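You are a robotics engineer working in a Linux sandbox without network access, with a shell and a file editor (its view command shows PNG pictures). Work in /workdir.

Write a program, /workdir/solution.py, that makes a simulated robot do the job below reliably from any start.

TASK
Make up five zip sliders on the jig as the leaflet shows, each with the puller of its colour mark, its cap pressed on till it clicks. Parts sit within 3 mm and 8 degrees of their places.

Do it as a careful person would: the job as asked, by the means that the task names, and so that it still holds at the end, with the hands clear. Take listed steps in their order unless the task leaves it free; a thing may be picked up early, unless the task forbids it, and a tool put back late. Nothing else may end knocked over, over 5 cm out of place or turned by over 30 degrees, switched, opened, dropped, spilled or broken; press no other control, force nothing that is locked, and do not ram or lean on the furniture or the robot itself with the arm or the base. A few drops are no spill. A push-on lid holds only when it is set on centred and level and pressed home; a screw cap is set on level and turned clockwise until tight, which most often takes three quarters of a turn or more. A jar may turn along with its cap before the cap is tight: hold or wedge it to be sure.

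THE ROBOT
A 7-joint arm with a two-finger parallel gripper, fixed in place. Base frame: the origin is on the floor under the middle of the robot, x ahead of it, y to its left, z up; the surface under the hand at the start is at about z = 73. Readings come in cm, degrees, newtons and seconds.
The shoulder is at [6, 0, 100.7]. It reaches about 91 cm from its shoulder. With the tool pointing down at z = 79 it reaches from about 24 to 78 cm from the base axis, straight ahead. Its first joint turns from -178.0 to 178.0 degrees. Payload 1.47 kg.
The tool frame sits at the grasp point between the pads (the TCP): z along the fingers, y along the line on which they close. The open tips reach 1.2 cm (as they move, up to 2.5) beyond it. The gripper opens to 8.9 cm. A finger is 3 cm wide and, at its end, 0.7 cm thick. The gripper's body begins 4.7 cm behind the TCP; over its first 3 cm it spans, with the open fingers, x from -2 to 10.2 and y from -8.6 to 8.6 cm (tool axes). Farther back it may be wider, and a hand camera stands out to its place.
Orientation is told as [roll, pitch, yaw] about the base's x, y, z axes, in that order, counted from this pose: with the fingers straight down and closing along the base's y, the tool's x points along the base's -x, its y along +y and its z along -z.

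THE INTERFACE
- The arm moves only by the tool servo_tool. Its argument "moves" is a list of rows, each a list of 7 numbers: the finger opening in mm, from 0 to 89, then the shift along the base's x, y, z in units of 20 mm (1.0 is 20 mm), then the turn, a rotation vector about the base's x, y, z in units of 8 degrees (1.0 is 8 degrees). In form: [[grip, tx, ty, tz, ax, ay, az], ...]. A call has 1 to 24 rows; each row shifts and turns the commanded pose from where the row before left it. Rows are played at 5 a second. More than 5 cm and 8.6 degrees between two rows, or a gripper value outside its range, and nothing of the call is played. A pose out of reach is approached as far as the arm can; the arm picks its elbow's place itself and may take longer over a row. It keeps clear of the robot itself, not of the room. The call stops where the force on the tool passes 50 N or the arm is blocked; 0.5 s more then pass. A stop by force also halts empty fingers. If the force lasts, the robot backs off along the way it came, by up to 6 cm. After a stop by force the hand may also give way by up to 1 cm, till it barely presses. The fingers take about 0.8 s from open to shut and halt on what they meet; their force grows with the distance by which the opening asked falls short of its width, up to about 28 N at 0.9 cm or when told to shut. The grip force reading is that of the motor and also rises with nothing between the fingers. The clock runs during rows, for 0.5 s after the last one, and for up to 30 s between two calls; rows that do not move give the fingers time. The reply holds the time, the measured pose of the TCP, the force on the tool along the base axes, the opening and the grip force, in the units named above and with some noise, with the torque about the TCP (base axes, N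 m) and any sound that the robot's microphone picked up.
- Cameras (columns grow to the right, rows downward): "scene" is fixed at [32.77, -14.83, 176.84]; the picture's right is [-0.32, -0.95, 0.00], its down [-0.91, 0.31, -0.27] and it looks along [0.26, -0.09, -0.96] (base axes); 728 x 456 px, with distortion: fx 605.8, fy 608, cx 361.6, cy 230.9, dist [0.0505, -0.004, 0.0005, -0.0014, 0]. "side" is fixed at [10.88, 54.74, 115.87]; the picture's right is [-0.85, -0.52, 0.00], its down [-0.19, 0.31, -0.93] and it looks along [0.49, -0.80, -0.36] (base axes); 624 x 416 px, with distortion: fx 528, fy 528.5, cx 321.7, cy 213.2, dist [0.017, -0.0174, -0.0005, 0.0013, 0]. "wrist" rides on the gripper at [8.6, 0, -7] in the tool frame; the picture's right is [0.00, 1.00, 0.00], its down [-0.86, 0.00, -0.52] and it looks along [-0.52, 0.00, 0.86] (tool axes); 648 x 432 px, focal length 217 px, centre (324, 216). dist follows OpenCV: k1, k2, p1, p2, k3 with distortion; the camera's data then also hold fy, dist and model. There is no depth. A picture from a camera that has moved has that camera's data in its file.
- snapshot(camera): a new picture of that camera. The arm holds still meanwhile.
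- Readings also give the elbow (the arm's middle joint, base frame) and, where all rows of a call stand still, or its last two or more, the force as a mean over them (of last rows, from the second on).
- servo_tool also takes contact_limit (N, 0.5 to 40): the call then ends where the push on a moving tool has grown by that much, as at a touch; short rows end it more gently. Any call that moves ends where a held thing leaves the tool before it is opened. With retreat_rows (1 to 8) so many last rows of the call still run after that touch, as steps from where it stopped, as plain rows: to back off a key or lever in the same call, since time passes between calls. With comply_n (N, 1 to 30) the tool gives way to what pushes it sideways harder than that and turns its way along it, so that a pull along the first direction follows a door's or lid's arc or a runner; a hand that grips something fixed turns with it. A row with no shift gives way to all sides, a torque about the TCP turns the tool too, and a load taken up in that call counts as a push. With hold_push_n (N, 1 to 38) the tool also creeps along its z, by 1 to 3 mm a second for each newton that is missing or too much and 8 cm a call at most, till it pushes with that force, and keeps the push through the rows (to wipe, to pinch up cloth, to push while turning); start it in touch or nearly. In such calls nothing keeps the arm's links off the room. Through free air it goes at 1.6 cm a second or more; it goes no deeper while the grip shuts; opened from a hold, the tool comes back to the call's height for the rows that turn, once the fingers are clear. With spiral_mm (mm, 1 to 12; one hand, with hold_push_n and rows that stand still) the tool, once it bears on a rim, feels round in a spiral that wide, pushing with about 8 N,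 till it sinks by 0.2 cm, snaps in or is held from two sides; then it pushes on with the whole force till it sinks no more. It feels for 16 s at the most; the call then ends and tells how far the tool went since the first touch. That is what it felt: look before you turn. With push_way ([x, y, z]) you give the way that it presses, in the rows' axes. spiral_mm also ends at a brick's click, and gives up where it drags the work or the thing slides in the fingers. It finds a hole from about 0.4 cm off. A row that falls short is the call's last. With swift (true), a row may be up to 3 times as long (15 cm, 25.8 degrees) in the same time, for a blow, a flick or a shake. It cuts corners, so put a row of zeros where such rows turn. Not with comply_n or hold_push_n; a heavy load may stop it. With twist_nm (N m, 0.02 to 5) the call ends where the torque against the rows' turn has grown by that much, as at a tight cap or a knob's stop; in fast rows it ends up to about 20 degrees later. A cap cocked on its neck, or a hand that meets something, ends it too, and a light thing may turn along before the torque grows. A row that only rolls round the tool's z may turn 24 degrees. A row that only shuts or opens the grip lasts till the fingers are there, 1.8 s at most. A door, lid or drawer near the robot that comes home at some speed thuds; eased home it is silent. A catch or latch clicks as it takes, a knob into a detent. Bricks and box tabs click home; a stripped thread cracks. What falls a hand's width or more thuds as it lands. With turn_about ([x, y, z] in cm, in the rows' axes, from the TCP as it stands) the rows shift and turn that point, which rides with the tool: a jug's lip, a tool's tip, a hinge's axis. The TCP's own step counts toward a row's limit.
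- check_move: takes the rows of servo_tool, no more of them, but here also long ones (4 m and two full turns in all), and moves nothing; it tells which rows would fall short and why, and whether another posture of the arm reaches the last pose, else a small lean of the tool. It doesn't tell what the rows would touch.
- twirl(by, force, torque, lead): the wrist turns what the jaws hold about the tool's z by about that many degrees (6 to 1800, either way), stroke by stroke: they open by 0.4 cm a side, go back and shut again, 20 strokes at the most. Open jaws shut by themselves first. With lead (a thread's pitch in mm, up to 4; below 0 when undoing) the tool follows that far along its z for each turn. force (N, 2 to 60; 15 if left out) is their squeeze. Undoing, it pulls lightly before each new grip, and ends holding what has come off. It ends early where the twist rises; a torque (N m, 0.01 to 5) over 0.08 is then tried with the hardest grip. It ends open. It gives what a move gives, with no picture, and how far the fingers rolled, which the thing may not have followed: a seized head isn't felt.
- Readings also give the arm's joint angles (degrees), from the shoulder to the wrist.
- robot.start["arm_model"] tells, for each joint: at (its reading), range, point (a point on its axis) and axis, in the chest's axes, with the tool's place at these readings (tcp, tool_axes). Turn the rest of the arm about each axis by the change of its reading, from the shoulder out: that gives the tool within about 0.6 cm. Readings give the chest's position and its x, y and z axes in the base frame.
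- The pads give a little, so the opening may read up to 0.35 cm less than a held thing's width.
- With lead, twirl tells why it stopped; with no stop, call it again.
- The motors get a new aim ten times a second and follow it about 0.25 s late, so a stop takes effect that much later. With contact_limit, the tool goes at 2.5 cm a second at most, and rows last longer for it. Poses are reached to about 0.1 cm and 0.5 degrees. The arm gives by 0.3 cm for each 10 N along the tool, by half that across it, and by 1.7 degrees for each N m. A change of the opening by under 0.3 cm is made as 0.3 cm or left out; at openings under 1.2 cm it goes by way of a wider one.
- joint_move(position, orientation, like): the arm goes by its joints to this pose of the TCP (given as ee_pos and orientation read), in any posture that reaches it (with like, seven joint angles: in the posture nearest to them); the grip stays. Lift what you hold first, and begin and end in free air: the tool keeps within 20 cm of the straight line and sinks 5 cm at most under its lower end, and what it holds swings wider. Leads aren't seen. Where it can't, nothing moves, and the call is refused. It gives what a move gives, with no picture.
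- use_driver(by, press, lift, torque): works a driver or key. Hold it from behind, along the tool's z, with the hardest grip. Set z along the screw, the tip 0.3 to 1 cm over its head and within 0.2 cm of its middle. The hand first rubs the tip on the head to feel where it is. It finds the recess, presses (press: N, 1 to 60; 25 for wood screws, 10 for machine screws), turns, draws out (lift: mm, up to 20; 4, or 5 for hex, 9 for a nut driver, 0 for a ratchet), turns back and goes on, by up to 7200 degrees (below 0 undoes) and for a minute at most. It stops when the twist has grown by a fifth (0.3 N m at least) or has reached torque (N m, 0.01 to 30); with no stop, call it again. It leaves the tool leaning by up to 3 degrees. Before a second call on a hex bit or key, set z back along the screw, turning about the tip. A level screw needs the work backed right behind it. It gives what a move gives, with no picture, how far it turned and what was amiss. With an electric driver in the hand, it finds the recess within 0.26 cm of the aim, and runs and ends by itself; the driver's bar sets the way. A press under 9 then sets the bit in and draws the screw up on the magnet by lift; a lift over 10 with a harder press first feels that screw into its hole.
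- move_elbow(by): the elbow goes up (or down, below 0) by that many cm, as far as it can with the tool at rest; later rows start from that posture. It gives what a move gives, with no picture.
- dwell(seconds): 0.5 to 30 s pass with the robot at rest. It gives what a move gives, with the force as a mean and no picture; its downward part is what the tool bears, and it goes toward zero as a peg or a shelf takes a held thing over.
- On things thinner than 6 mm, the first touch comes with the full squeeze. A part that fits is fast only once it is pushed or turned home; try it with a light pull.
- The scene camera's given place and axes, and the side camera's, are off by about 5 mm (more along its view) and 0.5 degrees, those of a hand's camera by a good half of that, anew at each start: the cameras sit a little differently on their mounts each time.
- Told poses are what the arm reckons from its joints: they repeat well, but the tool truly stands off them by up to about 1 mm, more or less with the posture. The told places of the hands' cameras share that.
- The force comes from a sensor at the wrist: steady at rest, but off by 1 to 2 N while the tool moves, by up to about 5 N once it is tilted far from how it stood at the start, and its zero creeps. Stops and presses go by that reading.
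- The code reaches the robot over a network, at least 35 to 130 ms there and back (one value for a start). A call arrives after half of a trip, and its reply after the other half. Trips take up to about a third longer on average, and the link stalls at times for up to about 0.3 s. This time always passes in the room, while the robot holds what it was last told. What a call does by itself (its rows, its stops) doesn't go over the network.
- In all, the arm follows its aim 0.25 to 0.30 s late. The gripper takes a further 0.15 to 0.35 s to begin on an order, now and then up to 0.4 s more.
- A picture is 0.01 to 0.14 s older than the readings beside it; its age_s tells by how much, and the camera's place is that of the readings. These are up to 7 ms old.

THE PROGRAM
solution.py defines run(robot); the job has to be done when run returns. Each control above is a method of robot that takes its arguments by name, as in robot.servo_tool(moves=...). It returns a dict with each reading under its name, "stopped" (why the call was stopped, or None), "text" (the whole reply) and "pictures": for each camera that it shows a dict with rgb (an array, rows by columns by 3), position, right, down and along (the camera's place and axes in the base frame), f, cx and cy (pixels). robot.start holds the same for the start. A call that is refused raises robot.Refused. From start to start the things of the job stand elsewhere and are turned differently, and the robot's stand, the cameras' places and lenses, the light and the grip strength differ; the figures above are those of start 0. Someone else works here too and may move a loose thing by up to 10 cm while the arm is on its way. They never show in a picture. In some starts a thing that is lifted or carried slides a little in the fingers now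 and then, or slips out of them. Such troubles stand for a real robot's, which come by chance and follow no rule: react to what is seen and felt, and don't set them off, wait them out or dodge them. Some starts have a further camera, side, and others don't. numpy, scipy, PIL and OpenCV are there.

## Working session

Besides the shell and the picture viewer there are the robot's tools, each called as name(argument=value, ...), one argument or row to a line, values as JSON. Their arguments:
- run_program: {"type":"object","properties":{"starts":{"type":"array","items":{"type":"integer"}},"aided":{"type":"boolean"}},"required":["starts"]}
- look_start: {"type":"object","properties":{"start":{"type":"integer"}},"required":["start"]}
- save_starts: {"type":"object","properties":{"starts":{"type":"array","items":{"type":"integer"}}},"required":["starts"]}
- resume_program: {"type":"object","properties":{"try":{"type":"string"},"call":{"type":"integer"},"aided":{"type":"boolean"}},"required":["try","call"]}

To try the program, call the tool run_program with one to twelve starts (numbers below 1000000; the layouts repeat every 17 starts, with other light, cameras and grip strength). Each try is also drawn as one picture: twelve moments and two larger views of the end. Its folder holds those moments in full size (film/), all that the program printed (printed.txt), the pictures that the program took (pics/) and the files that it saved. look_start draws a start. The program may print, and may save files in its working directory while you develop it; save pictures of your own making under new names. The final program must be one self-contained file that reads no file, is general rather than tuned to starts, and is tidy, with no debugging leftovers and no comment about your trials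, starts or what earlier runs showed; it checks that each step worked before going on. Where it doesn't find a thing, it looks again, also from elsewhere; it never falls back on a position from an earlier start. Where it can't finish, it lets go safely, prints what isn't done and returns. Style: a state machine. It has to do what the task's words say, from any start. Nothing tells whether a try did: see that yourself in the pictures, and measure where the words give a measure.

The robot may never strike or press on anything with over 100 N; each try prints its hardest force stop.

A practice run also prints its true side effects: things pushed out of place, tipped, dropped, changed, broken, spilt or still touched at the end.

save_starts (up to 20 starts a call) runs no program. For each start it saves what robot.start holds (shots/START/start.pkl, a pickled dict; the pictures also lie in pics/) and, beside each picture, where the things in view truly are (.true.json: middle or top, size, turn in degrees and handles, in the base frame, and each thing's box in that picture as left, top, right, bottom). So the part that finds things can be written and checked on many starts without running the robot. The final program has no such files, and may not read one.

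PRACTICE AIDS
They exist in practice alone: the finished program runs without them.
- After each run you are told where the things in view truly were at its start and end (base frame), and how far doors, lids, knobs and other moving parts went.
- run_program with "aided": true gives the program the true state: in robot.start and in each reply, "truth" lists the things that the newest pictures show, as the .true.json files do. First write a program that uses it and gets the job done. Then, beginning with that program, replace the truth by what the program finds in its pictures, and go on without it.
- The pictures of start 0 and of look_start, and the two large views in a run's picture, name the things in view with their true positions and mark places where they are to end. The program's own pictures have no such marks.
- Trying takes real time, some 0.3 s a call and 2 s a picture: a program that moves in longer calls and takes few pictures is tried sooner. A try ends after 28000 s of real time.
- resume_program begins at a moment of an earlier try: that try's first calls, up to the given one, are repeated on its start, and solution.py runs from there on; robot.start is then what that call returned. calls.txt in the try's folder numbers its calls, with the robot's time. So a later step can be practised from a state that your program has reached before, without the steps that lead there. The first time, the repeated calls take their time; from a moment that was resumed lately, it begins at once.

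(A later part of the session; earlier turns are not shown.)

```bash
cd /workdir; ls; ls src; cat src/a_head.py src/b_shapes.py
```

```text
bench.pkl
build.sh
cal0.npy
cal1.py
collect1.py
crops.pkl
ds.py
e1.py
ef.py
fits.pkl
fits2.pkl
geo.py
lib0.py
lib1.py
m1.py
m2.py
mont.py
mounts.pkl
off.py
pics
runs
shots
sol.py
solution.py
src
start0
t1.py
t10.py
t11.py
t12.py
t13.py
t14.py
t15.py
t2.py
t3.py
t4.py
t5.py
t6.py
t7.py
t8.py
t9.py
tr.py
v
a_head.py
b_shapes.py
c_view.py
d_find.py
e_bench.py
f_plan.py
"""Make up five zip sliders on the jig, in the leaflet's order: sliders, pullers, caps.

Everything is found with the wrist camera, which is first calibrated on the jig. Lengths are
in cm and angles in degrees; a pose is a 4 x 4 matrix in the base frame.
"""
import copy
import enum
import itertools
import math
from dataclasses import dataclass, field

import cv2
import numpy as np
from scipy.spatial.transform import Rotation

# The bench. The jig's frame lies in the middle of its plate's top, with x toward the bar.
TABLE_Z = 73.0
BOARD_HALF, BOARD_HEIGHT = (13.0, 37.5), 0.9
PLATE_HALF, PLATE_HEIGHT = (6.5, 14.5), 0.8
BAR_FRONT, BAR_REAR, BAR_HEIGHT = 1.35, 3.7, 1.0
TONGUE_TIP, TONGUE_HALF, TONGUE_HEIGHT = -0.74, 0.7, 0.67
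MARK_X, MARK_HALF = (-6.30, -5.02), 1.574
STATION_Y = [5.627 * k for k in (2, 1, 0, -1, -2)]
RAIL_HEIGHT = 0.7
LEAFLET_HALF, LEAFLET_FOOT, LEAFLET_SLOPE = 21.0, 0.8, 1.73

# The parts. Each has its frame in the middle of its underside, with x toward the bar.
KINDS = ('slider', 'puller', 'cap')
HALF = {'slider': (1.6, 1.25), 'puller': (2.65, 0.8), 'cap': (1.23, 0.52)}
HEIGHT = {'slider': 1.0, 'puller': 0.4, 'cap': 0.9}
LUG_X, LUG_TOP = (0.70, -0.62), 1.8
WINDOW_X, HOLE_X = -1.73, 2.0
SLIDER_X = BAR_FRONT - HALF['slider'][0]
SEAT = {'slider': (SLIDER_X, 0.0, 0.0),
        'puller': (SLIDER_X + LUG_X[0] - WINDOW_X, 0.0, HEIGHT['slider']),
        'cap': (SLIDER_X + np.mean(LUG_X), 0.0, HEIGHT['slider'] + HEIGHT['puller'])}

# The hand, in the tool's frame.
TIP = 2.48
PAD_HALF = 1.5
CAMERA = np.array([8.6, 0.0, -7.0])
WIDE_OPEN = 8.9
ROLL_PITCH = 62
SHOULDER = np.array([6.0, 0.0, 100.7])
WRIST_BEHIND, WRIST_ASIDE, ARM_REACH, WRIST_TURN = 24.7, 7.6, 63.5, 160

UP = np.array([0.0, 0.0, 1.0])


# ---------------------------------------------------------------- geometry

def turn(axis, degrees):
    return Rotation.from_euler(axis, degrees, degrees=True).as_matrix()


def spin(vector):
    """The rotation about a vector by its length in degrees."""
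    return Rotation.from_rotvec(vector, degrees=True).as_matrix()


def pose(place=(0.0, 0.0, 0.0), rotation=None):
    result = np.eye(4)
    result[:3, 3] = place
    if rotation is not None:
        result[:3, :3] = rotation
    return result


def inverse(frame):
    return pose(-frame[:3, 3] @ frame[:3, :3], frame[:3, :3].T)


def carry(frame, points):
    """Points given in a frame, in the axes that the frame itself is given in."""
    return np.asarray(points, float) @ frame[:3, :3].T + frame[:3, 3]


def unit(vectors):
    vectors = np.asarray(vectors, float)
    return vectors / (np.linalg.norm(vectors, axis=-1, keepdims=True) + 1e-12)


def angle(a, b):
    return math.degrees(math.acos(np.clip(unit(a) @ unit(b), -1.0, 1.0)))


def align(a, b):
    """The least rotation that brings direction a onto direction b."""
    return spin(unit(np.cross(a, b)) * angle(a, b))


def heading(vector):
    return math.degrees(math.atan2(vector[1], vector[0]))


def wrap(degrees):
    return (degrees + 180.0) % 360.0 - 180.0


def bearing(place):
    """The direction in which the arm points to reach a place."""
    return heading(np.asarray(place[:2]) - SHOULDER[:2])


def apart(a, b):
    return math.hypot(a[0] - b[0], a[1] - b[1])


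def lattice(*axes):
    return np.stack(np.meshgrid(*axes, indexing='ij'), -1).reshape(-1, len(axes)).astype(float)


def hand_down(facing, pitch=0.0):
    """The tool pointing down with its camera toward a heading; pitch raises the camera."""
    return turn('z', facing) @ turn('y', -pitch) @ np.diag([1.0, -1.0, -1.0])


# ---------------------------------------------------------------- shapes

def rounded(half_x, half_y, radius, z, x=0.0, y=0.0):
    """A rectangle with rounded corners, anticlockwise."""
    ring = []
    for k, (sx, sy) in enumerate(((1, 1), (-1, 1), (-1, -1), (1, -1))):
        for a in np.radians(90 * k + np.array([0, 45, 90] if radius else [0])):
            ring.append((x + sx * (half_x - radius) + radius * math.cos(a),
                         y + sy * (half_y - radius) + radius * math.sin(a), z))
    return np.array(ring)


def mirrored(half, z, y=0.0):
    """A closed outline from its left half, given front to rear."""
    return np.array([(a, y + b, z) for a, b in half] + [(a, y - b, z) for a, b in half[::-1]])


class Shape:
    """Points along a thing's edges, with the normals of the faces to their left and right.

    A shiny edge shows where just one of its faces mirrors the ceiling. A plain edge shows as
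    any change of colour while its left face is in view.
    """

    def __init__(self, spacing):
        self.spacing = spacing
        self.table = np.zeros((0, 15))

    points = property(lambda self: self.table[:, 0:3])
    along = property(lambda self: self.table[:, 3:6])
    left = property(lambda self: self.table[:, 6:9])
    right = property(lambda self: self.table[:, 9:12])
    length = property(lambda self: self.table[:, 12])
    shiny = property(lambda self: self.table[:, 13])
    plain = property(lambda self: self.table[:, 14])

    def edge(self, a, b, left=UP, right=None, shiny=0.0, plain=0.0, trim=0.0):
        a, b = np.asarray(a, float), np.asarray(b, float)
        way, length = unit(b - a), np.linalg.norm(b - a) - 2 * trim
        count = max(1, round(length / self.spacing))
        right = -np.asarray(left) if right is None else right
        rows = [[*(a + way * (trim + length * (k + 0.5) / count)), *way, *left, *right,
                 length / count, shiny, plain] for k in range(count)]
        self.table = np.vstack([self.table, rows])

    def outline(self, ring, face=UP, walled=False, **kind):
        for a, b in zip(ring, np.roll(ring, -1, 0)):
            self.edge(a, b, face, unit(np.cross(b - a, face)) if walled else None, **kind)

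    def body(self, bottom, top, **kind):
        """A convex-walled body between two rings with equally many corners."""
        walls = unit(np.cross(np.roll(bottom, -1, 0) - bottom, top - bottom))
        for k in range(len(bottom)):
            self.edge(bottom[k - 1], bottom[k], walls[k - 1], -UP, **kind)
            self.edge(bottom[k], top[k], walls[k - 1], walls[k], **kind)
            self.edge(top[k - 1], top[k], UP, walls[k - 1], **kind)


def jig_shape():
    shape = Shape(0.45)
    tongue = [(1.1, TONGUE_HALF, TONGUE_HEIGHT), (-0.23, TONGUE_HALF, TONGUE_HEIGHT),
              (TONGUE_TIP, 0.43, 0.55)]
    for y in STATION_Y:
        shape.outline(rounded((MARK_X[1] - MARK_X[0]) / 2, MARK_HALF, 0, 0, np.mean(MARK_X), y),
                      plain=1.0, trim=0.2)
        rim = np.array(tongue + [(a, -b, c) for a, b, c in tongue[::-1]]) + (0, y, 0)
        for a, b in zip(rim, rim[1:]):
            shape.edge(a, b, plain=1.0, trim=0.08)
    shape.outline(rounded(*PLATE_HALF, 0, 0), walled=True, plain=0.3, trim=0.5)
    return shape


def board_shape():
    shape = Shape(1.5)
    shape.outline(rounded(*BOARD_HALF, 0, 0), walled=True, plain=1.0, trim=0.5)
    return shape


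def leaflet_shape():
    shape = Shape(1.0)
    corners = [(10 / LEAFLET_SLOPE, LEAFLET_HALF, 10), (0, LEAFLET_HALF, 0),
               (0, -LEAFLET_HALF, 0), (10 / LEAFLET_SLOPE, -LEAFLET_HALF, 10)]
    for a, b in zip(corners, corners[1:]):
        shape.edge(a, b, unit((-LEAFLET_SLOPE, 0, 1)), plain=1.0, trim=0.5)
    return shape


def slider_shape():
    shape = Shape(0.25)
    half = [(HALF['slider'][0], 0.95), (0.5, 0.95), (-0.32, 1.25), (-0.8, 1.25), (-1.36, 0.98),
            (-HALF['slider'][0], 0.3)]
    shape.body(mirrored(half, 0.0), mirrored(half, HEIGHT['slider']), shiny=1.0)
    for x in LUG_X:
        shape.outline(rounded(0.17, 0.16, 0, LUG_TOP, x), plain=0.5)
    return shape


def puller_shape():
    shape = Shape(0.25)
    shape.outline(rounded(*HALF['puller'], 0.4, HEIGHT['puller']), walled=True, plain=1.0)
    shape.outline(rounded(0.5, 0.45, 0, HEIGHT['puller'], WINDOW_X)[::-1], walled=True, plain=1.5)
    shape.outline(rounded(0.28, 0.28, 0.27, HEIGHT['puller'], HOLE_X)[::-1], walled=True, plain=1.0)
    return shape


def cap_shape():
    shape = Shape(0.2)
    shape.body(rounded(*HALF['cap'], 0, 0.0), rounded(1.19, 0.46, 0, HEIGHT['cap']), shiny=1.0, trim=0.12)
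    shape.outline(rounded(0.99, 0.33, 0, 0.0), face=-UP, plain=1.0, trim=0.05)
    return shape


JIG, BOARD, LEAFLET = jig_shape(), board_shape(), leaflet_shape()
SHAPES = {'slider': slider_shape(), 'puller': puller_shape(), 'cap': cap_shape()}
```

```bash
cd /workdir; cat src/c_view.py src/d_find.py
```

```text
# ---------------------------------------------------------------- pictures

def tip_length(opening):
    """How far the finger tips reach beyond the TCP; they draw back as they open."""
    return float(np.interp(opening, [2.5, 4.0, 6.0, WIDE_OPEN], [TIP, 2.4, 2.1, 1.2]))


def hand_outline(opening):
    """Convex pieces, in the tool's frame, that cover what the camera sees of the hand."""
    tip, inner = tip_length(opening), opening / 2
    pieces = [lattice([-2.5, 2.5], [-5.5, 5.5], [-4.3, -6.0])]
    for side in (1, -1):
        pieces += [piece * (1, side, 1) for piece in (
            lattice([-PAD_HALF, PAD_HALF], [inner, inner + 0.7], [tip, tip - 1.4]),
            lattice([-PAD_HALF, PAD_HALF], [inner, inner + 1.35], [tip - 1.4, tip - 5.0]),
            np.vstack([lattice([-1.5, 1.7], [inner + 0.4, inner + 2.0], [tip - 3.3]),
                       lattice([-1.5, 1.9], [1.0, 4.0 + 0.3 * inner], [-4.0])]))]
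    return pieces


class View:
    """A wrist picture, with the pose and opening of the hand as it was taken."""

    def __init__(self, picture, hand, opening, mount):
        self.rgb = picture['rgb'].astype(np.float32)
        self.metal = np.minimum(self.rgb[..., 0], self.rgb[..., 2])
        u, _, vt = np.linalg.svd(np.array([picture[k] for k in ('right', 'down', 'along')]).T)
        self.told = pose(picture['position'], u @ vt)
        self.focal = picture['f']
        self.centre = np.array([picture['cx'], picture['cy']]) - 0.5
        self.hand, self.opening = hand, opening
        self.remount(mount)

    def remount(self, mount):
        self.frame = self.told @ mount
        self.eye = self.frame[:3, 3]
        clear = np.zeros(self.metal.shape, np.uint8)
        clear[4:-4, 4:-4] = 1
        for piece in hand_outline(self.opening):
            hull = cv2.convexHull(np.int32(self.project(carry(self.hand, piece)).round()))
            cv2.fillConvexPoly(clear, hull, 0)
        margin = 9 if self.opening > 5 else 1
        self.clear = cv2.erode(clear, np.ones((margin, margin), np.uint8)).astype(np.float32)

    def without(self, blocks):
        """The same picture with what some boxes cover left out."""
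        other = copy.copy(self)
        other.clear = self.clear.copy()
        for frame, half_x, half_y in blocks:
            x, y = half_x + 0.15, half_y + 0.15
            corners = self.project(carry(frame, lattice([-x, x], [-y, y], [0.05, -0.4])))
            cv2.fillConvexPoly(other.clear, cv2.convexHull(np.int32(corners.round())), 0)
        return other

    def project(self, points, frame=None):
        frame = self.frame if frame is None else frame
        local = (points - frame[:3, 3]) @ frame[:3, :3]
        return self.centre + self.focal * local[..., :2] / np.maximum(local[..., 2:], 0.5)

    @staticmethod
    def sample(image, pixels):
        grid = np.float32(pixels).reshape(-1, pixels.shape[-2], 2)
        values = cv2.remap(image, grid, None, cv2.INTER_LINEAR, borderMode=cv2.BORDER_REPLICATE)
        return values.reshape(pixels.shape[:-1] + image.shape[2:])

    def flatten(self, points):
        """The colours at a grid of places, and where these are in view."""
        pixels = self.project(points)
        return self.sample(self.rgb, pixels), self.sample(self.clear, pixels) > 0.99

    def expect(self, shape, place):
        """A shape's edge points in this picture: pixels, leftward normals and two weights.

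        The first weight is signed, for edges with a bright side; the second is for plain edges.
        """
        points, rotation = carry(place, shape.points), place[:3, :3]
        pixels = self.project(points)
        step = (self.project(points + 0.01 * shape.along @ rotation.T) - pixels) / 0.01
        normals = unit(step[:, ::-1] * (1, -1))
        rays = unit(points - self.eye)
        seen, bright = [], []
        for face in (shape.left @ rotation.T, shape.right @ rotation.T):
            facing = -(rays * face).sum(1)
            seen.append(np.clip(facing / 0.15, 0, 1))
            bright.append(seen[-1] * np.clip((rays[:, 2] + 2 * facing * face[:, 2]) / 0.3, 0, 1))
        size = (shape.length * np.linalg.norm(step, axis=1) * self.sample(self.clear, pixels)
                * np.linalg.norm(place[:3, 3] - self.eye) / self.focal)
        return (pixels, normals, size * shape.shiny * (bright[0] - bright[1]),
                size * shape.plain * seen[0] * (1 - 0.6 * seen[1]))

    def edges(self, shape, place, reach):
        """Search across each expected edge, by up to reach pixels, for the real one."""
        pixels, normals, shiny, plain = self.expect(shape, place)
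        index = np.flatnonzero(np.maximum(abs(shiny), plain) > 0.01)
        if not len(index):
            return Edges(index, pixels[index], normals[index], *np.zeros((3, 0)))
        pixels, normals, shiny, plain = pixels[index], normals[index], shiny[index], plain[index]
        offsets = np.arange(-reach - 1.5, reach + 1.51, 0.25)
        line = pixels[:, None] + offsets[:, None] * normals[:, None]
        sideways = (normals[:, ::-1] * (1, -1))[:, None]
        colour = sum(self.sample(self.rgb, line + k * sideways) for k in (-1, 0, 1)) / 3
        metal = np.minimum(colour[..., 0], colour[..., 2])
        rise = np.where((abs(shiny) > plain)[:, None],
                        np.sign(shiny)[:, None] * (metal[:, 6:] - metal[:, :-6]),
                        np.linalg.norm(colour[:, 6:] - colour[:, :-6], axis=2) / 1.5)
        offsets, rows = offsets[3:-3], np.arange(len(index))
        best = np.argmax(rise * np.exp(-0.5 * (offsets / reach) ** 2), 1)
        peak = np.maximum(rise[rows, best], 0)
        mass = np.maximum(rise - 0.6 * peak[:, None], 0) * (abs(offsets - offsets[best, None]) <= 1.5)
        shift = (mass * offsets).sum(1) / (mass.sum(1) + 1e-6)
        strength = peak ** 2 / (peak ** 2 + (6 + 0.06 * metal.mean(1)) ** 2)
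        return Edges(index, pixels + shift[:, None] * normals, normals, shift, strength,
                     np.maximum(abs(shiny), plain))


@dataclass
class Edges:
    index: np.ndarray
    pixels: np.ndarray
    normals: np.ndarray
    shift: np.ndarray
    strength: np.ndarray
    weight: np.ndarray


# ---------------------------------------------------------------- fitting shapes to pictures

LEVEL = (1, 1, 0, 0, 0, 10)
LEVEL_ANY_HEIGHT = (1, 1, 1, 0, 0, 10)
ANY_POSE = (1, 1, 1, 10, 10, 10)


def nudged(place, change, axes):
    """A pose shifted and turned about its own origin, along the given axes."""
    return pose(place[:3, 3] + axes @ change[:3], spin(axes @ change[3:6]) @ place[:3, :3])


def refine(shape, place, views, freedom, reaches=(4, 3, 2, 2), axes=np.eye(3), mount=None):
    """Pull a shape onto the edges in the pictures; freedom scales each shift and turn.

    Given a mount, the camera's place on the hand is fitted too, and both are returned.
    """
    scale = np.r_[freedom, (0.5, 0.5, 0.5, 0.7, 0.7, 0.7) if mount is not None else np.zeros(6)]
    free = np.flatnonzero(scale)
    state = np.zeros(12)

    def unpack(values):
        values = values * scale
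        return (nudged(place, values[:6], axes),
                None if mount is None else nudged(mount, values[6:], np.eye(3)))

    def misses(values):
        at, camera = unpack(values)
        points = carry(at, shape.points)
        return np.concatenate([
            ((view.project(points[e.index], None if camera is None else view.told @ camera)
              - e.pixels) * e.normals).sum(1) for view, e in zip(views, found)])

    for reach in reaches:
        found = [view.edges(shape, unpack(state)[0], reach) for view in views]
        weight = 8 * np.concatenate([e.weight * e.strength for e in found])
        miss = misses(state)
        slope = np.stack([(misses(state + 1e-3 * np.eye(12)[k]) - miss) / 1e-3 for k in free], 1)
        step = np.zeros(len(free))
        for _ in range(4):
            trust = weight / (1 + ((miss + slope @ step) / (0.3 * reach)) ** 2)
            step = -np.linalg.solve(slope.T * trust @ slope + np.eye(len(free)),
                                    slope.T * trust @ miss + state[free])
        state[free] += step
        if mount is not None:
            for view in views:
                view.remount(unpack(state)[1])
    return unpack(state)[0] if mount is None else unpack(state)


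def support(shape, place, views):
    """How much of a shape's edge length the pictures show, and how much they should."""
    found = [view.edges(shape, place, 2) for view in views]
    shown = sum((e.weight * e.strength / (1 + (e.shift / 1.2) ** 2)).sum() for e in found)
    return shown / len(views), sum(e.weight.sum() for e in found) / len(views) + 1e-6


def match(shape, place, views):
    shown, expected = support(shape, place, views)
    return shown / expected


# ---------------------------------------------------------------- finding things

def plan_grid(frame, half_x, half_y, scale):
    """Places on a frame's xy plane, scale to the cm: rows run along x and columns along y."""
    xs, ys = (np.arange(-half, half, 1 / scale) for half in (half_x, half_y))
    return carry(frame, lattice(xs, ys, [0])).reshape(len(xs), len(ys), 3)


def disc(diameter):
    size = int(diameter) | 1
    return cv2.getStructuringElement(cv2.MORPH_ELLIPSE, (size, size))


def chroma(rgb):
    """Colour without brightness: red against green, and yellow against blue."""
    red, green, blue = np.moveaxis(np.log(rgb + 12), -1, 0)
    return np.stack([(red - green) * 0.87, (red + green) / 2 - blue], -1)


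def woodiness(rgb):
    return np.clip(np.log((rgb[..., 0] + 12) / (rgb[..., 2] + 12)) / 0.4, 0, 1)


def blobs(mask, least):
    count, labels, stats, _ = cv2.connectedComponentsWithStats(np.uint8(mask))
    return [labels == k for k in range(1, count) if stats[k, cv2.CC_STAT_AREA] >= least]


def long_axis(points):
    """The frame of the smallest rectangle round some places, with x along its longer side."""
    (x, y), (a, b), degrees = cv2.minAreaRect(np.float32(points[:, :2]))
    return pose((x, y, points[0, 2]), turn('z', degrees + (90 if b > a else 0))), max(a, b), min(a, b)


def find_jig(view):
    """The jig, as a grey plate amid wood that has the marks and tongues; None if not seen."""
    scale = 3
    grid = plan_grid(pose((58, 0, TABLE_Z + BOARD_HEIGHT + PLATE_HEIGHT)), 42, 66, scale)
    rgb, seen = view.flatten(grid)
    wood = np.float32(np.where(seen, woodiness(rgb), 0.5))
    patch, guesses = plan_grid(pose(), 19, 19, scale), []
    for yaw in range(-90, 90, 3):
        beyond = (abs(patch @ turn('z', yaw))[..., :2] - PLATE_HALF).max(-1)
        plate, rim = beyond < 0, (beyond >= 0) & (beyond < 3)
        _, score, _, (column, row) = cv2.minMaxLoc(
            cv2.filter2D(wood, -1, np.float32(rim / rim.sum() - plate / plate.sum())))
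        guesses.append((score, yaw, row, column))
    _, yaw, row, column = max(guesses)
    fits = [refine(JIG, pose(grid[row, column], turn('z', yaw + half_turn)), [view],
                   LEVEL_ANY_HEIGHT, (6, 5, 4, 3, 2, 2)) for half_turn in (0, 180)]
    best = max(fits, key=lambda fit: match(JIG, fit, [view]))
    return best if match(JIG, best, [view]) > 0.45 else None


def find_board(views, jig):
    grid = plan_grid(jig @ pose((0, 0, -PLATE_HEIGHT)), 26, 60, 3)
    flat = [view.flatten(grid) for view in views]
    wood = sum(woodiness(rgb) * seen for rgb, seen in flat) > 0.6 * sum(seen for _, seen in flat)
    wood = cv2.morphologyEx(np.uint8(wood), cv2.MORPH_OPEN, np.ones((7, 7), np.uint8))
    near_jig = np.linalg.norm(grid - jig[:3, 3], axis=-1) < 20
    frame = long_axis(grid[max(blobs(wood, 1), key=lambda blob: (blob & near_jig).sum())])[0]
    frame = frame @ pose(rotation=turn('z', 90 if frame[:3, 1] @ jig[:3, 0] > 0 else -90))
    return refine(BOARD, frame, views, LEVEL, (8, 6, 4, 3, 2))


def find_leaflet(view, board):
    """The middle of the leaflet's lower edge, with x pointing away from the board, or None."""
    grid = plan_grid(board @ pose((24, 0, LEAFLET_FOOT - BOARD_HEIGHT)), 11, 45, 4)
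    rgb, seen = view.flatten(grid)
    metal = np.minimum(rgb[..., 0], rgb[..., 2])
    paper = np.uint8(seen & (metal > 1.45 * np.median(metal[2:8][seen[2:8]])))
    paper = cv2.morphologyEx(paper, cv2.MORPH_CLOSE, disc(3))
    sheets = blobs(cv2.morphologyEx(paper, cv2.MORPH_OPEN, np.ones((9, 15), np.uint8)), 1500)
    if not sheets:
        return None
    sheet = max(sheets, key=np.sum)
    columns = np.flatnonzero(sheet.any(0))
    front = grid[sheet.argmax(0)[columns], columns]
    front = front[abs((front - np.median(front, 0)) @ board[:3, 0]) < 2.5]
    dx, dy, x, y = cv2.fitLine(np.float32(front[:, :2]), cv2.DIST_L1, 0, 0.01, 0.01).ravel()
    inward = np.array([dy, -dx, 0]) * np.sign(np.array([dy, -dx]) @ board[:2, 0])
    front = front[abs((front - (x, y, 0)) @ inward) < 0.5]
    guess = pose((front[0] + front[-1]) / 2, turn('z', heading(inward)))
    return refine(LEAFLET, guess, [view], LEVEL, (8, 6, 4, 3, 2))
```

```bash
cd /workdir; cat src/e_bench.py src/f_plan.py
```

```text
@dataclass
class Bench:
    """Where the fixtures stand, and so how high the ground is at any place."""
    jig: np.ndarray
    board: np.ndarray
    leaflet: np.ndarray
    rails: list = field(default_factory=list)
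    fitted: list = field(default_factory=lambda: [{} for _ in STATION_Y])

    def station(self, number):
        return self.jig @ pose((0, STATION_Y[number], 0))

    def marks(self):
        return self.jig @ pose((MARK_X[0], 0, 0)), MARK_X[1] - MARK_X[0], PLATE_HALF[1]

    def fitted_blocks(self, number, kinds=KINDS):
        """The boxes round the parts on a station, whose poses are kept in the station's frame."""
        return [(self.station(number) @ place @ pose((0, 0, HEIGHT[kind])), *HALF[kind])
                for kind, place in self.fitted[number].items() if kind in kinds]

    def assemblies(self):
        return [block for k in range(len(STATION_Y)) for block in self.fitted_blocks(k)]

    def lugs(self):
        return [(self.station(k) @ parts['slider'] @ pose((0, 0, LUG_TOP)), 1.0, 0.25)
                for k, parts in enumerate(self.fitted) if 'slider' in parts]

    def blocks(self):
        """Boxes as (frame on the top face, half length, half width)."""
        bar = self.jig @ pose(((BAR_FRONT + BAR_REAR) / 2, 0, BAR_HEIGHT))
        tongue = pose(((BAR_FRONT + TONGUE_TIP) / 2, 0, TONGUE_HEIGHT))
        return ([(self.board, *BOARD_HALF), (self.jig, *PLATE_HALF),
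                 (bar, (BAR_REAR - BAR_FRONT) / 2, PLATE_HALF[1])]
                + [(self.station(k) @ tongue, (BAR_FRONT - TONGUE_TIP) / 2, TONGUE_HALF)
                   for k in range(len(STATION_Y))] + self.rails)

    def height(self, points, margin=0.0, extra=()):
        points = np.asarray(points, float)
        top = np.full(points.shape[:-1], self.board[2, 3] - BOARD_HEIGHT)
        local = carry(inverse(self.leaflet), points)
        behind = local[..., 0] + margin
        top = np.where((behind > 0) & (abs(local[..., 1]) < 40), top + 1 + 1.8 * behind, top)
        for block in [*self.blocks(), *extra]:
            top = np.where(within(block, points, margin), np.maximum(top, block[0][2, 3]), top)
        return top


def within(block, points, margin=0.0):
    frame, half_x, half_y = block
    local = (points[..., :2] - frame[:2, 3]) @ frame[:2, :2]
    return (abs(local[..., 0]) < half_x + margin) & (abs(local[..., 1]) < half_y + margin)


def ground_picture(view, bench, region, scale):
    """A region as seen from above: its places, their colours, and where the ground is in view."""
    grid = plan_grid(*region, scale)
    grid[..., 2] = np.minimum(bench.height(grid), bench.jig[2, 3] + BAR_HEIGHT)
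    rgb, seen = view.flatten(grid)
    behind, beside, _ = np.moveaxis(carry(inverse(bench.leaflet), grid), -1, 0)
    seen &= (behind < -0.5) | (abs(beside) > 40 + 1.5 * behind)
    return grid, cv2.GaussianBlur(rgb, (0, 0), 0.8), seen


def ground_colours(bench, grid, colour, seen):
    """The usual colours of the board and of the mat, as far as they are in view."""
    board, plate = (within(block, grid) for block in bench.blocks()[:2])
    return [np.median(colour[side], 0) for side in (seen & board & ~plate, seen & ~board)
            if side.sum() > 500]


def spots(view, grid, mask, scale, areas):
    """The patches of a mask as (place, area), taken to stand a little above the ground."""
    mask = cv2.morphologyEx(np.uint8(mask), cv2.MORPH_OPEN, disc(3))
    found = []
    for blob in blobs(cv2.morphologyEx(mask, cv2.MORPH_CLOSE, disc(5)), areas[0] * scale ** 2):
        place = grid[blob].mean(0)
        place += (view.eye - place) * 0.9 / (view.eye[2] - place[2])
        if blob.sum() < areas[1] * scale ** 2:
            found.append((place, blob.sum() / scale ** 2))
    return found


def metal_spots(view, bench, region, ignore):
    """Patches of bare metal on the mat, the board or the jig."""
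    scale = 8
    grid, rgb, seen = ground_picture(view, bench, region, scale)
    _, plate, bar, *tongues = bench.blocks()[:3 + len(STATION_Y)]
    for block in [*tongues, *bench.assemblies(), *ignore]:
        seen &= ~within(block, grid, 0.7)
    shine, colour = np.log(np.minimum(rgb[..., 0], rgb[..., 2]) + 12), chroma(rgb)
    metal = seen & ~within(plate, grid, 0.7)
    for usual in ground_colours(bench, grid, colour, seen):
        metal &= colour @ usual < 0.62 * usual @ usual
    metal &= cv2.morphologyEx(shine, cv2.MORPH_TOPHAT, disc(3.6 * scale)) > 0.2
    for face in (within(plate, grid, -0.3) & ~within(bar, grid, 0.7), within(bar, grid, -0.3)):
        plain = face & seen & ~within(bench.marks(), grid, 0.3)
        floor = cv2.erode(np.where(plain, shine, 9).astype(np.float32), disc(3.2 * scale))
        floor = cv2.dilate(np.where(plain, floor, 0).astype(np.float32), disc(3.6 * scale))
        metal |= face & seen & (floor > 0) & (shine > floor + 0.35)
    return spots(view, grid, metal, scale, (0.45, 20))


def colour_of(points, views):
    """The colour at some places, from the view in which glare washes it out least."""
    seen = [view.flatten(points[None]) for view in views]
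    return max((np.median(chroma(rgb[clear]), 0) for rgb, clear in seen if clear.mean() > 0.5),
               key=np.linalg.norm, default=np.zeros(2))


def mark_colours(views, bench):
    patch = lattice(np.mean(MARK_X) + np.linspace(-0.3, 0.3, 3), np.linspace(-1, 1, 5), [0])
    return np.array([colour_of(carry(bench.station(k), patch), views) for k in range(len(STATION_Y))])


def likest(colour, marks):
    """Which mark a colour is most like, by hue."""
    return np.argmax(unit(colour * (2.5, 1)) @ unit(marks * (2.5, 1)).T, -1)


def puller_spots(view, bench, region, marks, number):
    """Patches of one mark's colour, other than the mark itself."""
    scale = 6
    grid, rgb, seen = ground_picture(view, bench, region, scale)
    colour = chroma(rgb)
    mask = seen & (likest(colour, marks) == number) & (rgb.max(2) > 30)
    mask &= ~within((bench.station(number) @ pose((np.mean(MARK_X), 0, 0)), 0.9, 1.9), grid)
    for usual in [np.zeros(2), *ground_colours(bench, grid, colour, seen)]:
        gap = marks[number] - usual
        mask &= (colour - usual) @ gap > 0.4 * gap @ gap
    return spots(view, grid, mask, scale, (2.0, 18))


# ---------------------------------------------------------------- a close look at a part

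@dataclass
class Fit:
    kind: str
    place: np.ndarray
    flat: bool
    merit: float
    match: float

    @property
    def middle(self):
        return carry(self.place, (0, 0, HEIGHT[self.kind] / 2))

    @property
    def upright(self):
        return self.flat and self.place[2, 2] > 0.9


WAYS_TO_LIE = {'slider': [(np.eye(3), 360)],
               'puller': [(np.eye(3), 360)],
               'cap': [(np.eye(3), 180), (turn('x', 180), 180), (turn('y', 90), 90)]}


def resting(kind, rotation, middle, ground):
    """The pose of a part with its middle over a place and its lowest point on the ground."""
    points = SHAPES[kind].points @ rotation.T
    return pose((*(middle[:2] - (points.min(0) + points.max(0))[:2] / 2), ground - points[:, 2].min()),
                rotation)


def stances(kind, near, bench):
    """How a part may rest near a place, as (lean, height of the ground, freedom of the fit)."""
    ring = np.array([turn('z', a)[:, 0] for a in range(0, 360, 15)])
    around = np.concatenate([near + share * ring * (3.0 if kind == 'puller' else 1.9)
                             for share in (0.5, 1.0)])
    ground = np.minimum(bench.height(around), bench.jig[2, 3] + BAR_HEIGHT)
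    levels = np.unique(ground.round(2))
    found = [(np.eye(3), level, LEVEL) for level in levels]
    if kind == 'puller':
        found.append((np.eye(3), levels[0] + RAIL_HEIGHT, LEVEL_ANY_HEIGHT))
    if len(levels) > 1:
        hinge = unit(np.cross((ground - ground.mean()) @ (around - near), UP))
        found += [(spin(hinge * tilt), levels[0], ANY_POSE)
                  for tilt in ((10, 20) if kind == 'puller' else (16, 30, 44))]
    return found


def slopes(view, kind):
    """Which way the picture brightens at each pixel, scaled to under one."""
    image = np.log(view.metal + 12) if kind != 'puller' else -np.linalg.norm(chroma(view.rgb), axis=2)
    slope = np.stack(np.gradient(cv2.GaussianBlur(image, (0, 0), 1.6))[::-1], -1)
    return slope / (np.linalg.norm(slope, axis=2, keepdims=True) + 0.05)


def locate(kind, near, views, bench):
    """The pose of a part near a place: a coarse search of ways to rest, the best then refined."""
    shape = SHAPES[kind]
    shifts = lattice(*[np.arange(-0.6, 0.61, 0.15)] * 2, [0])
    images = [(view, slopes(view, kind), view.project(near + shifts) - view.project(near))
              for view in views]

    def best_shift(guess):
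        score = np.zeros(len(shifts))
        for view, slope, move in images:
            pixels, normals, shiny, plain = view.expect(shape, guess)
            weight = plain if kind == 'puller' else shiny
            lit = abs(weight) > 0.02
            if lit.any():
                rise = (view.sample(slope, pixels[lit] + move[:, None]) * normals[lit]).sum(2)
                score += (abs(rise) if kind == 'puller' else rise) @ weight[lit] - 0.2 * abs(weight).sum()
        return score.max(), pose(shifts[score.argmax()]) @ guess

    guesses = []
    for (lying, span), (lean, level, freedom) in itertools.product(WAYS_TO_LIE[kind],
                                                                   stances(kind, near, bench)):
        turns = [best_shift(resting(kind, lean @ turn('z', yaw) @ lying, near, level))
                 for yaw in range(0, span, 6 if kind == 'puller' else 12)]
        turns.sort(key=lambda guess: -guess[0])
        guesses += [(score, guess, freedom) for score, guess in turns[:4 if kind == 'puller' else 2]]
    least = max(guess[0] for guess in guesses)
    fits = []
    for score, guess, freedom in guesses:
        if score >= least - 0.5 * abs(least):
            place = refine(shape, guess, views, freedom)
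            shown, expected = support(shape, place, views)
            flat = freedom != ANY_POSE
            fits.append(Fit(kind, place, flat, shown - 0.4 * expected + 0.7 * flat, shown / expected))
    return max(fits, key=lambda fit: fit.merit)


def hollowness(place, side, views):
    """How much darker the upper half of a cap's side wall is than the lower: high if it is open."""
    outward = place[:3, 1] * side
    view = max(views, key=lambda view: unit(view.eye - place[:3, 3]) @ outward)
    wall = lattice(np.linspace(0.15, 0.8, 14), [HALF['cap'][1] * side], np.linspace(-0.7, 0.7, 12))
    rgb, _ = view.flatten(carry(place, wall[:, ::-1]).reshape(14, 12, 3))
    light = np.log(rgb.mean((1, 2)) + 8)
    return (np.maximum.accumulate(light) - light).max()


# ---------------------------------------------------------------- planning for the hand

def attitude(frame):
    """A tool's facing, kept within half a turn of the arm's bearing, and its lean as a vector."""
    lean = unit(np.cross(-UP, frame[:3, 2])) * angle(-UP, frame[:3, 2])
    ahead = bearing(frame[:3, 3])
    return ahead + wrap(heading(spin(-lean) @ frame[:3, 0]) - ahead), lean


def path(start, end, step):
    """Poses along a straight line, turning the way that the wrist can."""
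    (facing_a, lean_a), (facing_b, lean_b) = attitude(start), attitude(end)
    shift = end[:3, 3] - start[:3, 3]
    sweep = abs(facing_b - facing_a) + np.linalg.norm(lean_b - lean_a)
    count = max(1, math.ceil(max(np.linalg.norm(shift) / step, sweep / 8.2)))
    return [pose(start[:3, 3] + shift * share, spin(lean_a + (lean_b - lean_a) * share)
                 @ hand_down(facing_a + (facing_b - facing_a) * share))
            for share in np.linspace(0, 1, count + 1)]


def raised(frame, by):
    return pose((0, 0, by)) @ frame


def reachable(frame):
    way = frame[:3, 2]
    reach = frame[:3, 3] - WRIST_BEHIND * way - SHOULDER
    reach = reach - WRIST_ASIDE * unit(reach - way * (reach @ way))
    return (22 < np.linalg.norm(reach) < ARM_REACH
            and abs(attitude(frame)[0] - bearing(frame[:3, 3])) < WRIST_TURN)


def finger_points(opening):
    tip, inner = tip_length(opening), opening / 2
    across = np.linspace(-PAD_HALF, PAD_HALF, 7)
    finger = np.vstack([lattice(across, inner + np.array([0, 0.35, 0.7]), [tip]),
                        lattice(across[::3], [inner, inner + 0.7], [tip - 0.6]),
                        lattice(across[::3], [inner + 1.35], [tip - 1.4])])
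    return np.vstack([finger, finger * (1, -1, 1)])


def hand_points(opening):
    """Points on the outside of the fingers, knuckles, body, camera and wrist."""
    knuckle = max(5.3, opening / 2 + 4.2)
    return np.vstack([finger_points(opening),
                      lattice([-1.6, 1.6], np.array([-1, 1]) * (opening / 2 + 2.2), [-1.0]),
                      lattice([-2.5, 0, 2.5], np.linspace(-knuckle, knuckle, 9), [-3.7]),
                      lattice([6, 8.5, 11], [-2.5, 0, 2.5], [-4.8, -9]),
                      lattice([-5.5], np.linspace(-3, 3, 5), [-8, -10, -12]),
                      lattice([-5, 0, 5], [-5, 0, 5], [-12, -16, -20, -25])])


def clearance(points, bench, obstacles, margin=0.4):
    """How far points stay above the bench and the parts on it."""
    extra = [*bench.assemblies(), *bench.lugs(), *obstacles]
    return (points[..., 2] - bench.height(points, margin, extra)).min(-1)


@dataclass
class Grip:
    """A way to take a part: the part's axis along which the pads close, and what they bear on."""
    axis: int
    width: float
    faces: np.ndarray
    deepest: float

    @property
    def opening(self):
        return self.width + 1.2


BY_LUGS = Grip(1, 0.48, lattice(np.add.outer(LUG_X, [-0.15, 0.15]).ravel(), [0],
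                                np.linspace(1.15, 1.65, 6)), 0.3)
BY_EDGES = Grip(1, 1.6, lattice(np.linspace(-1.2, 1.2, 5), [0], np.linspace(0.03, 0.37, 5)), 0.25)
BY_SIDES = Grip(1, 1.0, lattice(np.linspace(-1, 1, 5), [0], np.linspace(0.1, 0.7, 7)), 0.28)
BY_ENDS = Grip(0, 2.44, lattice([0], np.linspace(-0.3, 0.3, 3), np.linspace(0.1, 0.7, 7)), 0.35)
GRIPS = {'slider': [BY_LUGS], 'puller': [BY_EDGES], 'cap': [BY_SIDES, BY_ENDS]}


@dataclass
class Grasp:
    grip: Grip
    frame: np.ndarray


def best_grasp(fit, options, bench, obstacles):
    """The cheapest of (cost, grip, rotation, slides along the pad) that is clear and in reach."""
    found = []
    for cost, grip, rotation, slides in options:
        offsets = lattice(slides, [0], grip.deepest - np.arange(0, 0.55, 0.05))
        places = carry(fit.place, grip.faces.mean(0)) + (offsets - (0, 0, TIP)) @ rotation.T
        fingers = np.vstack([finger_points(grip.width), finger_points(grip.opening)])
        points = places[:, None] + fingers @ rotation.T
        free = clearance(points, bench, obstacles, 0.15) > 0.06
        if grip is BY_LUGS:
            local = carry(inverse(fit.place), points)
            over = (abs(local[..., :2]) < np.add(HALF['slider'], 0.2)).all(-1)
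            free &= ~(over & (local[..., 2] < HEIGHT['slider'] + 0.09)).any(1)
        share = np.ones(len(places))
        for side in (-0.5, 0.5):
            face = carry(fit.place, grip.faces + np.eye(3)[grip.axis] * side * grip.width)
            local = (face - places[:, None]) @ rotation
            on_pad = (abs(local[..., 0]) < PAD_HALF - 0.05) & (local[..., 2] < TIP - 0.1)
            share = np.minimum(share, on_pad.mean(1))
        costs = cost + 3 * (1 - share) + 0.25 * abs(offsets[:, 0]) - 0.3 * offsets[:, 2]
        costs[~free | (share < 0.25)] = np.inf
        if np.isfinite(costs.min()):
            found.append((costs.min(), Grasp(grip, pose(places[costs.argmin()], rotation))))
    for _, grasp in sorted(found, key=lambda entry: entry[0]):
        body = hand_points(grasp.grip.opening)[len(finger_points(0)):]
        above = grasp.frame @ pose((0, 0, -2.5))
        if reachable(grasp.frame) and reachable(above) and all(
                clearance(carry(frame, body), bench, obstacles) > 0.6 for frame in (grasp.frame, above)):
            return grasp
    return None


def fitting_grasp(fit, bench, obstacles):
    """A level grasp of an upright part, from which it can go straight onto the jig."""
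    facing = heading(fit.place[:3, 0])
    facings = [facing, facing + 180] if fit.kind == 'cap' else [facing]
    options = [(abs(wrap(f - bearing(fit.middle))) / 300, GRIPS[fit.kind][0], hand_down(f),
                [0, -0.3, 0.3]) for f in facings]
    return best_grasp(fit, options, bench, obstacles)


def moving_grasp(fit, bench, obstacles):
    """Any grasp good enough to carry a part to a clear place, the hand leaning as needed."""
    options = []
    for grip, sense in itertools.product(GRIPS[fit.kind], (1, -1)):
        closing = fit.place[:3, grip.axis] * sense
        if abs(closing[2]) > 0.7:
            continue
        facing = heading(np.cross(UP, closing))
        roll = math.degrees(math.asin(closing[2]))
        for pitch, skew in itertools.product(range(-24, 41, 8), (0, -8, 8, -15, 15, -22, 22)):
            rotation = hand_down(facing) @ turn('x', skew - roll) @ turn('y', pitch)
            askew = min(angle(rotation[:, 2], -fit.place[:3, 2]), angle(rotation[:, 2], fit.place[:3, 2]))
            cost = ((skew / 16) ** 2 + (askew / 40) ** 2 + (angle(rotation[:, 2], -UP) / 45) ** 2
                    + abs(wrap(facing - bearing(fit.middle))) / 300 + 0.3 * (grip is BY_ENDS))
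            options.append((cost, grip, rotation, np.arange(-1.2, 1.21, 0.4)))
    return best_grasp(fit, options, bench, obstacles)


def rolling_grasp(fit, opening_way, bench, obstacles):
    """A grasp at the pads' rear corner; pitching the hand then turns the cap's opening downward."""
    standing = abs(fit.place[2, 0]) > 0.7
    across = fit.place[:3, 2 if standing else 1]
    sides = [across, -across] if abs(opening_way[2]) > 0.7 else [opening_way]
    options = [(abs(wrap(heading(-side) - bearing(fit.middle))) / 300, BY_SIDES if standing else BY_ENDS,
                hand_down(heading(-side), -4), [1.0]) for side in sides]
    return best_grasp(fit, options, bench, obstacles)


def clear_places(near, bench, obstacles):
    """Level places with room all round and in easy reach, the nearest first."""
    places = plan_grid(bench.board, BOARD_HALF[0] + 10, BOARD_HALF[1] + 8, 0.5).reshape(-1, 3)
    reach = np.linalg.norm(places[:, :2] - SHOULDER[:2], axis=1)
    places = places[(reach > 38) & (reach < 60)]
    around = places[:, None] + lattice(*[np.linspace(-4.5, 4.5, 10)] * 2, [0])
    ground = bench.height(around, 0.2, [*bench.assemblies(), *obstacles])
    places[:, 2] = ground.max(1)
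    level = (np.ptp(ground, axis=1) < 0.05) & (places[:, 2] < bench.board[2, 3] + 0.05)
    return sorted(places[level], key=lambda place: apart(place, near))


def putting_pose(held, rolling, near, bench, obstacles):
    """The pose in which the hand sets a held part down at a clear place, flat or rolled over."""
    part = carry(held.offset, SHAPES[held.kind].points)
    fingers = finger_points(held.grip.width)
    up = max((side * held.offset[:3, k] for k in range(3) for side in (1, -1)
              if k != held.grip.axis), key=lambda way: way @ held.up)
    level = math.degrees(math.atan2(up[0], -up[2]))

    def fall(pitch):
        heights = [(points @ hand_down(0, pitch)[2]).min() for points in (part, fingers)]
        return max(heights[0] - heights[1], 0) + abs(pitch - level) / 60

    pitch = ROLL_PITCH if rolling else min(np.clip(np.arange(-24, 25, 4) + level, -25, 45), key=fall)
    for place in clear_places(near, bench, obstacles):
        ahead = bearing(place)

        def awkward(facing):
            off = wrap(heading(hand_down(facing, pitch) @ held.offset[:3, 0]) - ahead)
            return (facing - ahead) ** 2 + 1.2 * (wrap(2 * off) / 2 if held.kind == 'cap' else off) ** 2

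        facings = ahead + (np.array([-90, 90]) if rolling else np.arange(-100, 101, 10))
        for facing in sorted(facings, key=awkward)[:2]:
            rotation = hand_down(facing, pitch)
            lowest = (np.vstack([part, fingers]) @ rotation[2]).min()
            middle = rotation @ part.mean(0)
            frame = pose(place - (middle[0], middle[1], lowest), rotation)
            body = hand_points(held.grip.opening)[len(fingers):]
            if reachable(frame) and clearance(carry(frame, body), bench, obstacles) > 0.5:
                return frame
    return None
```

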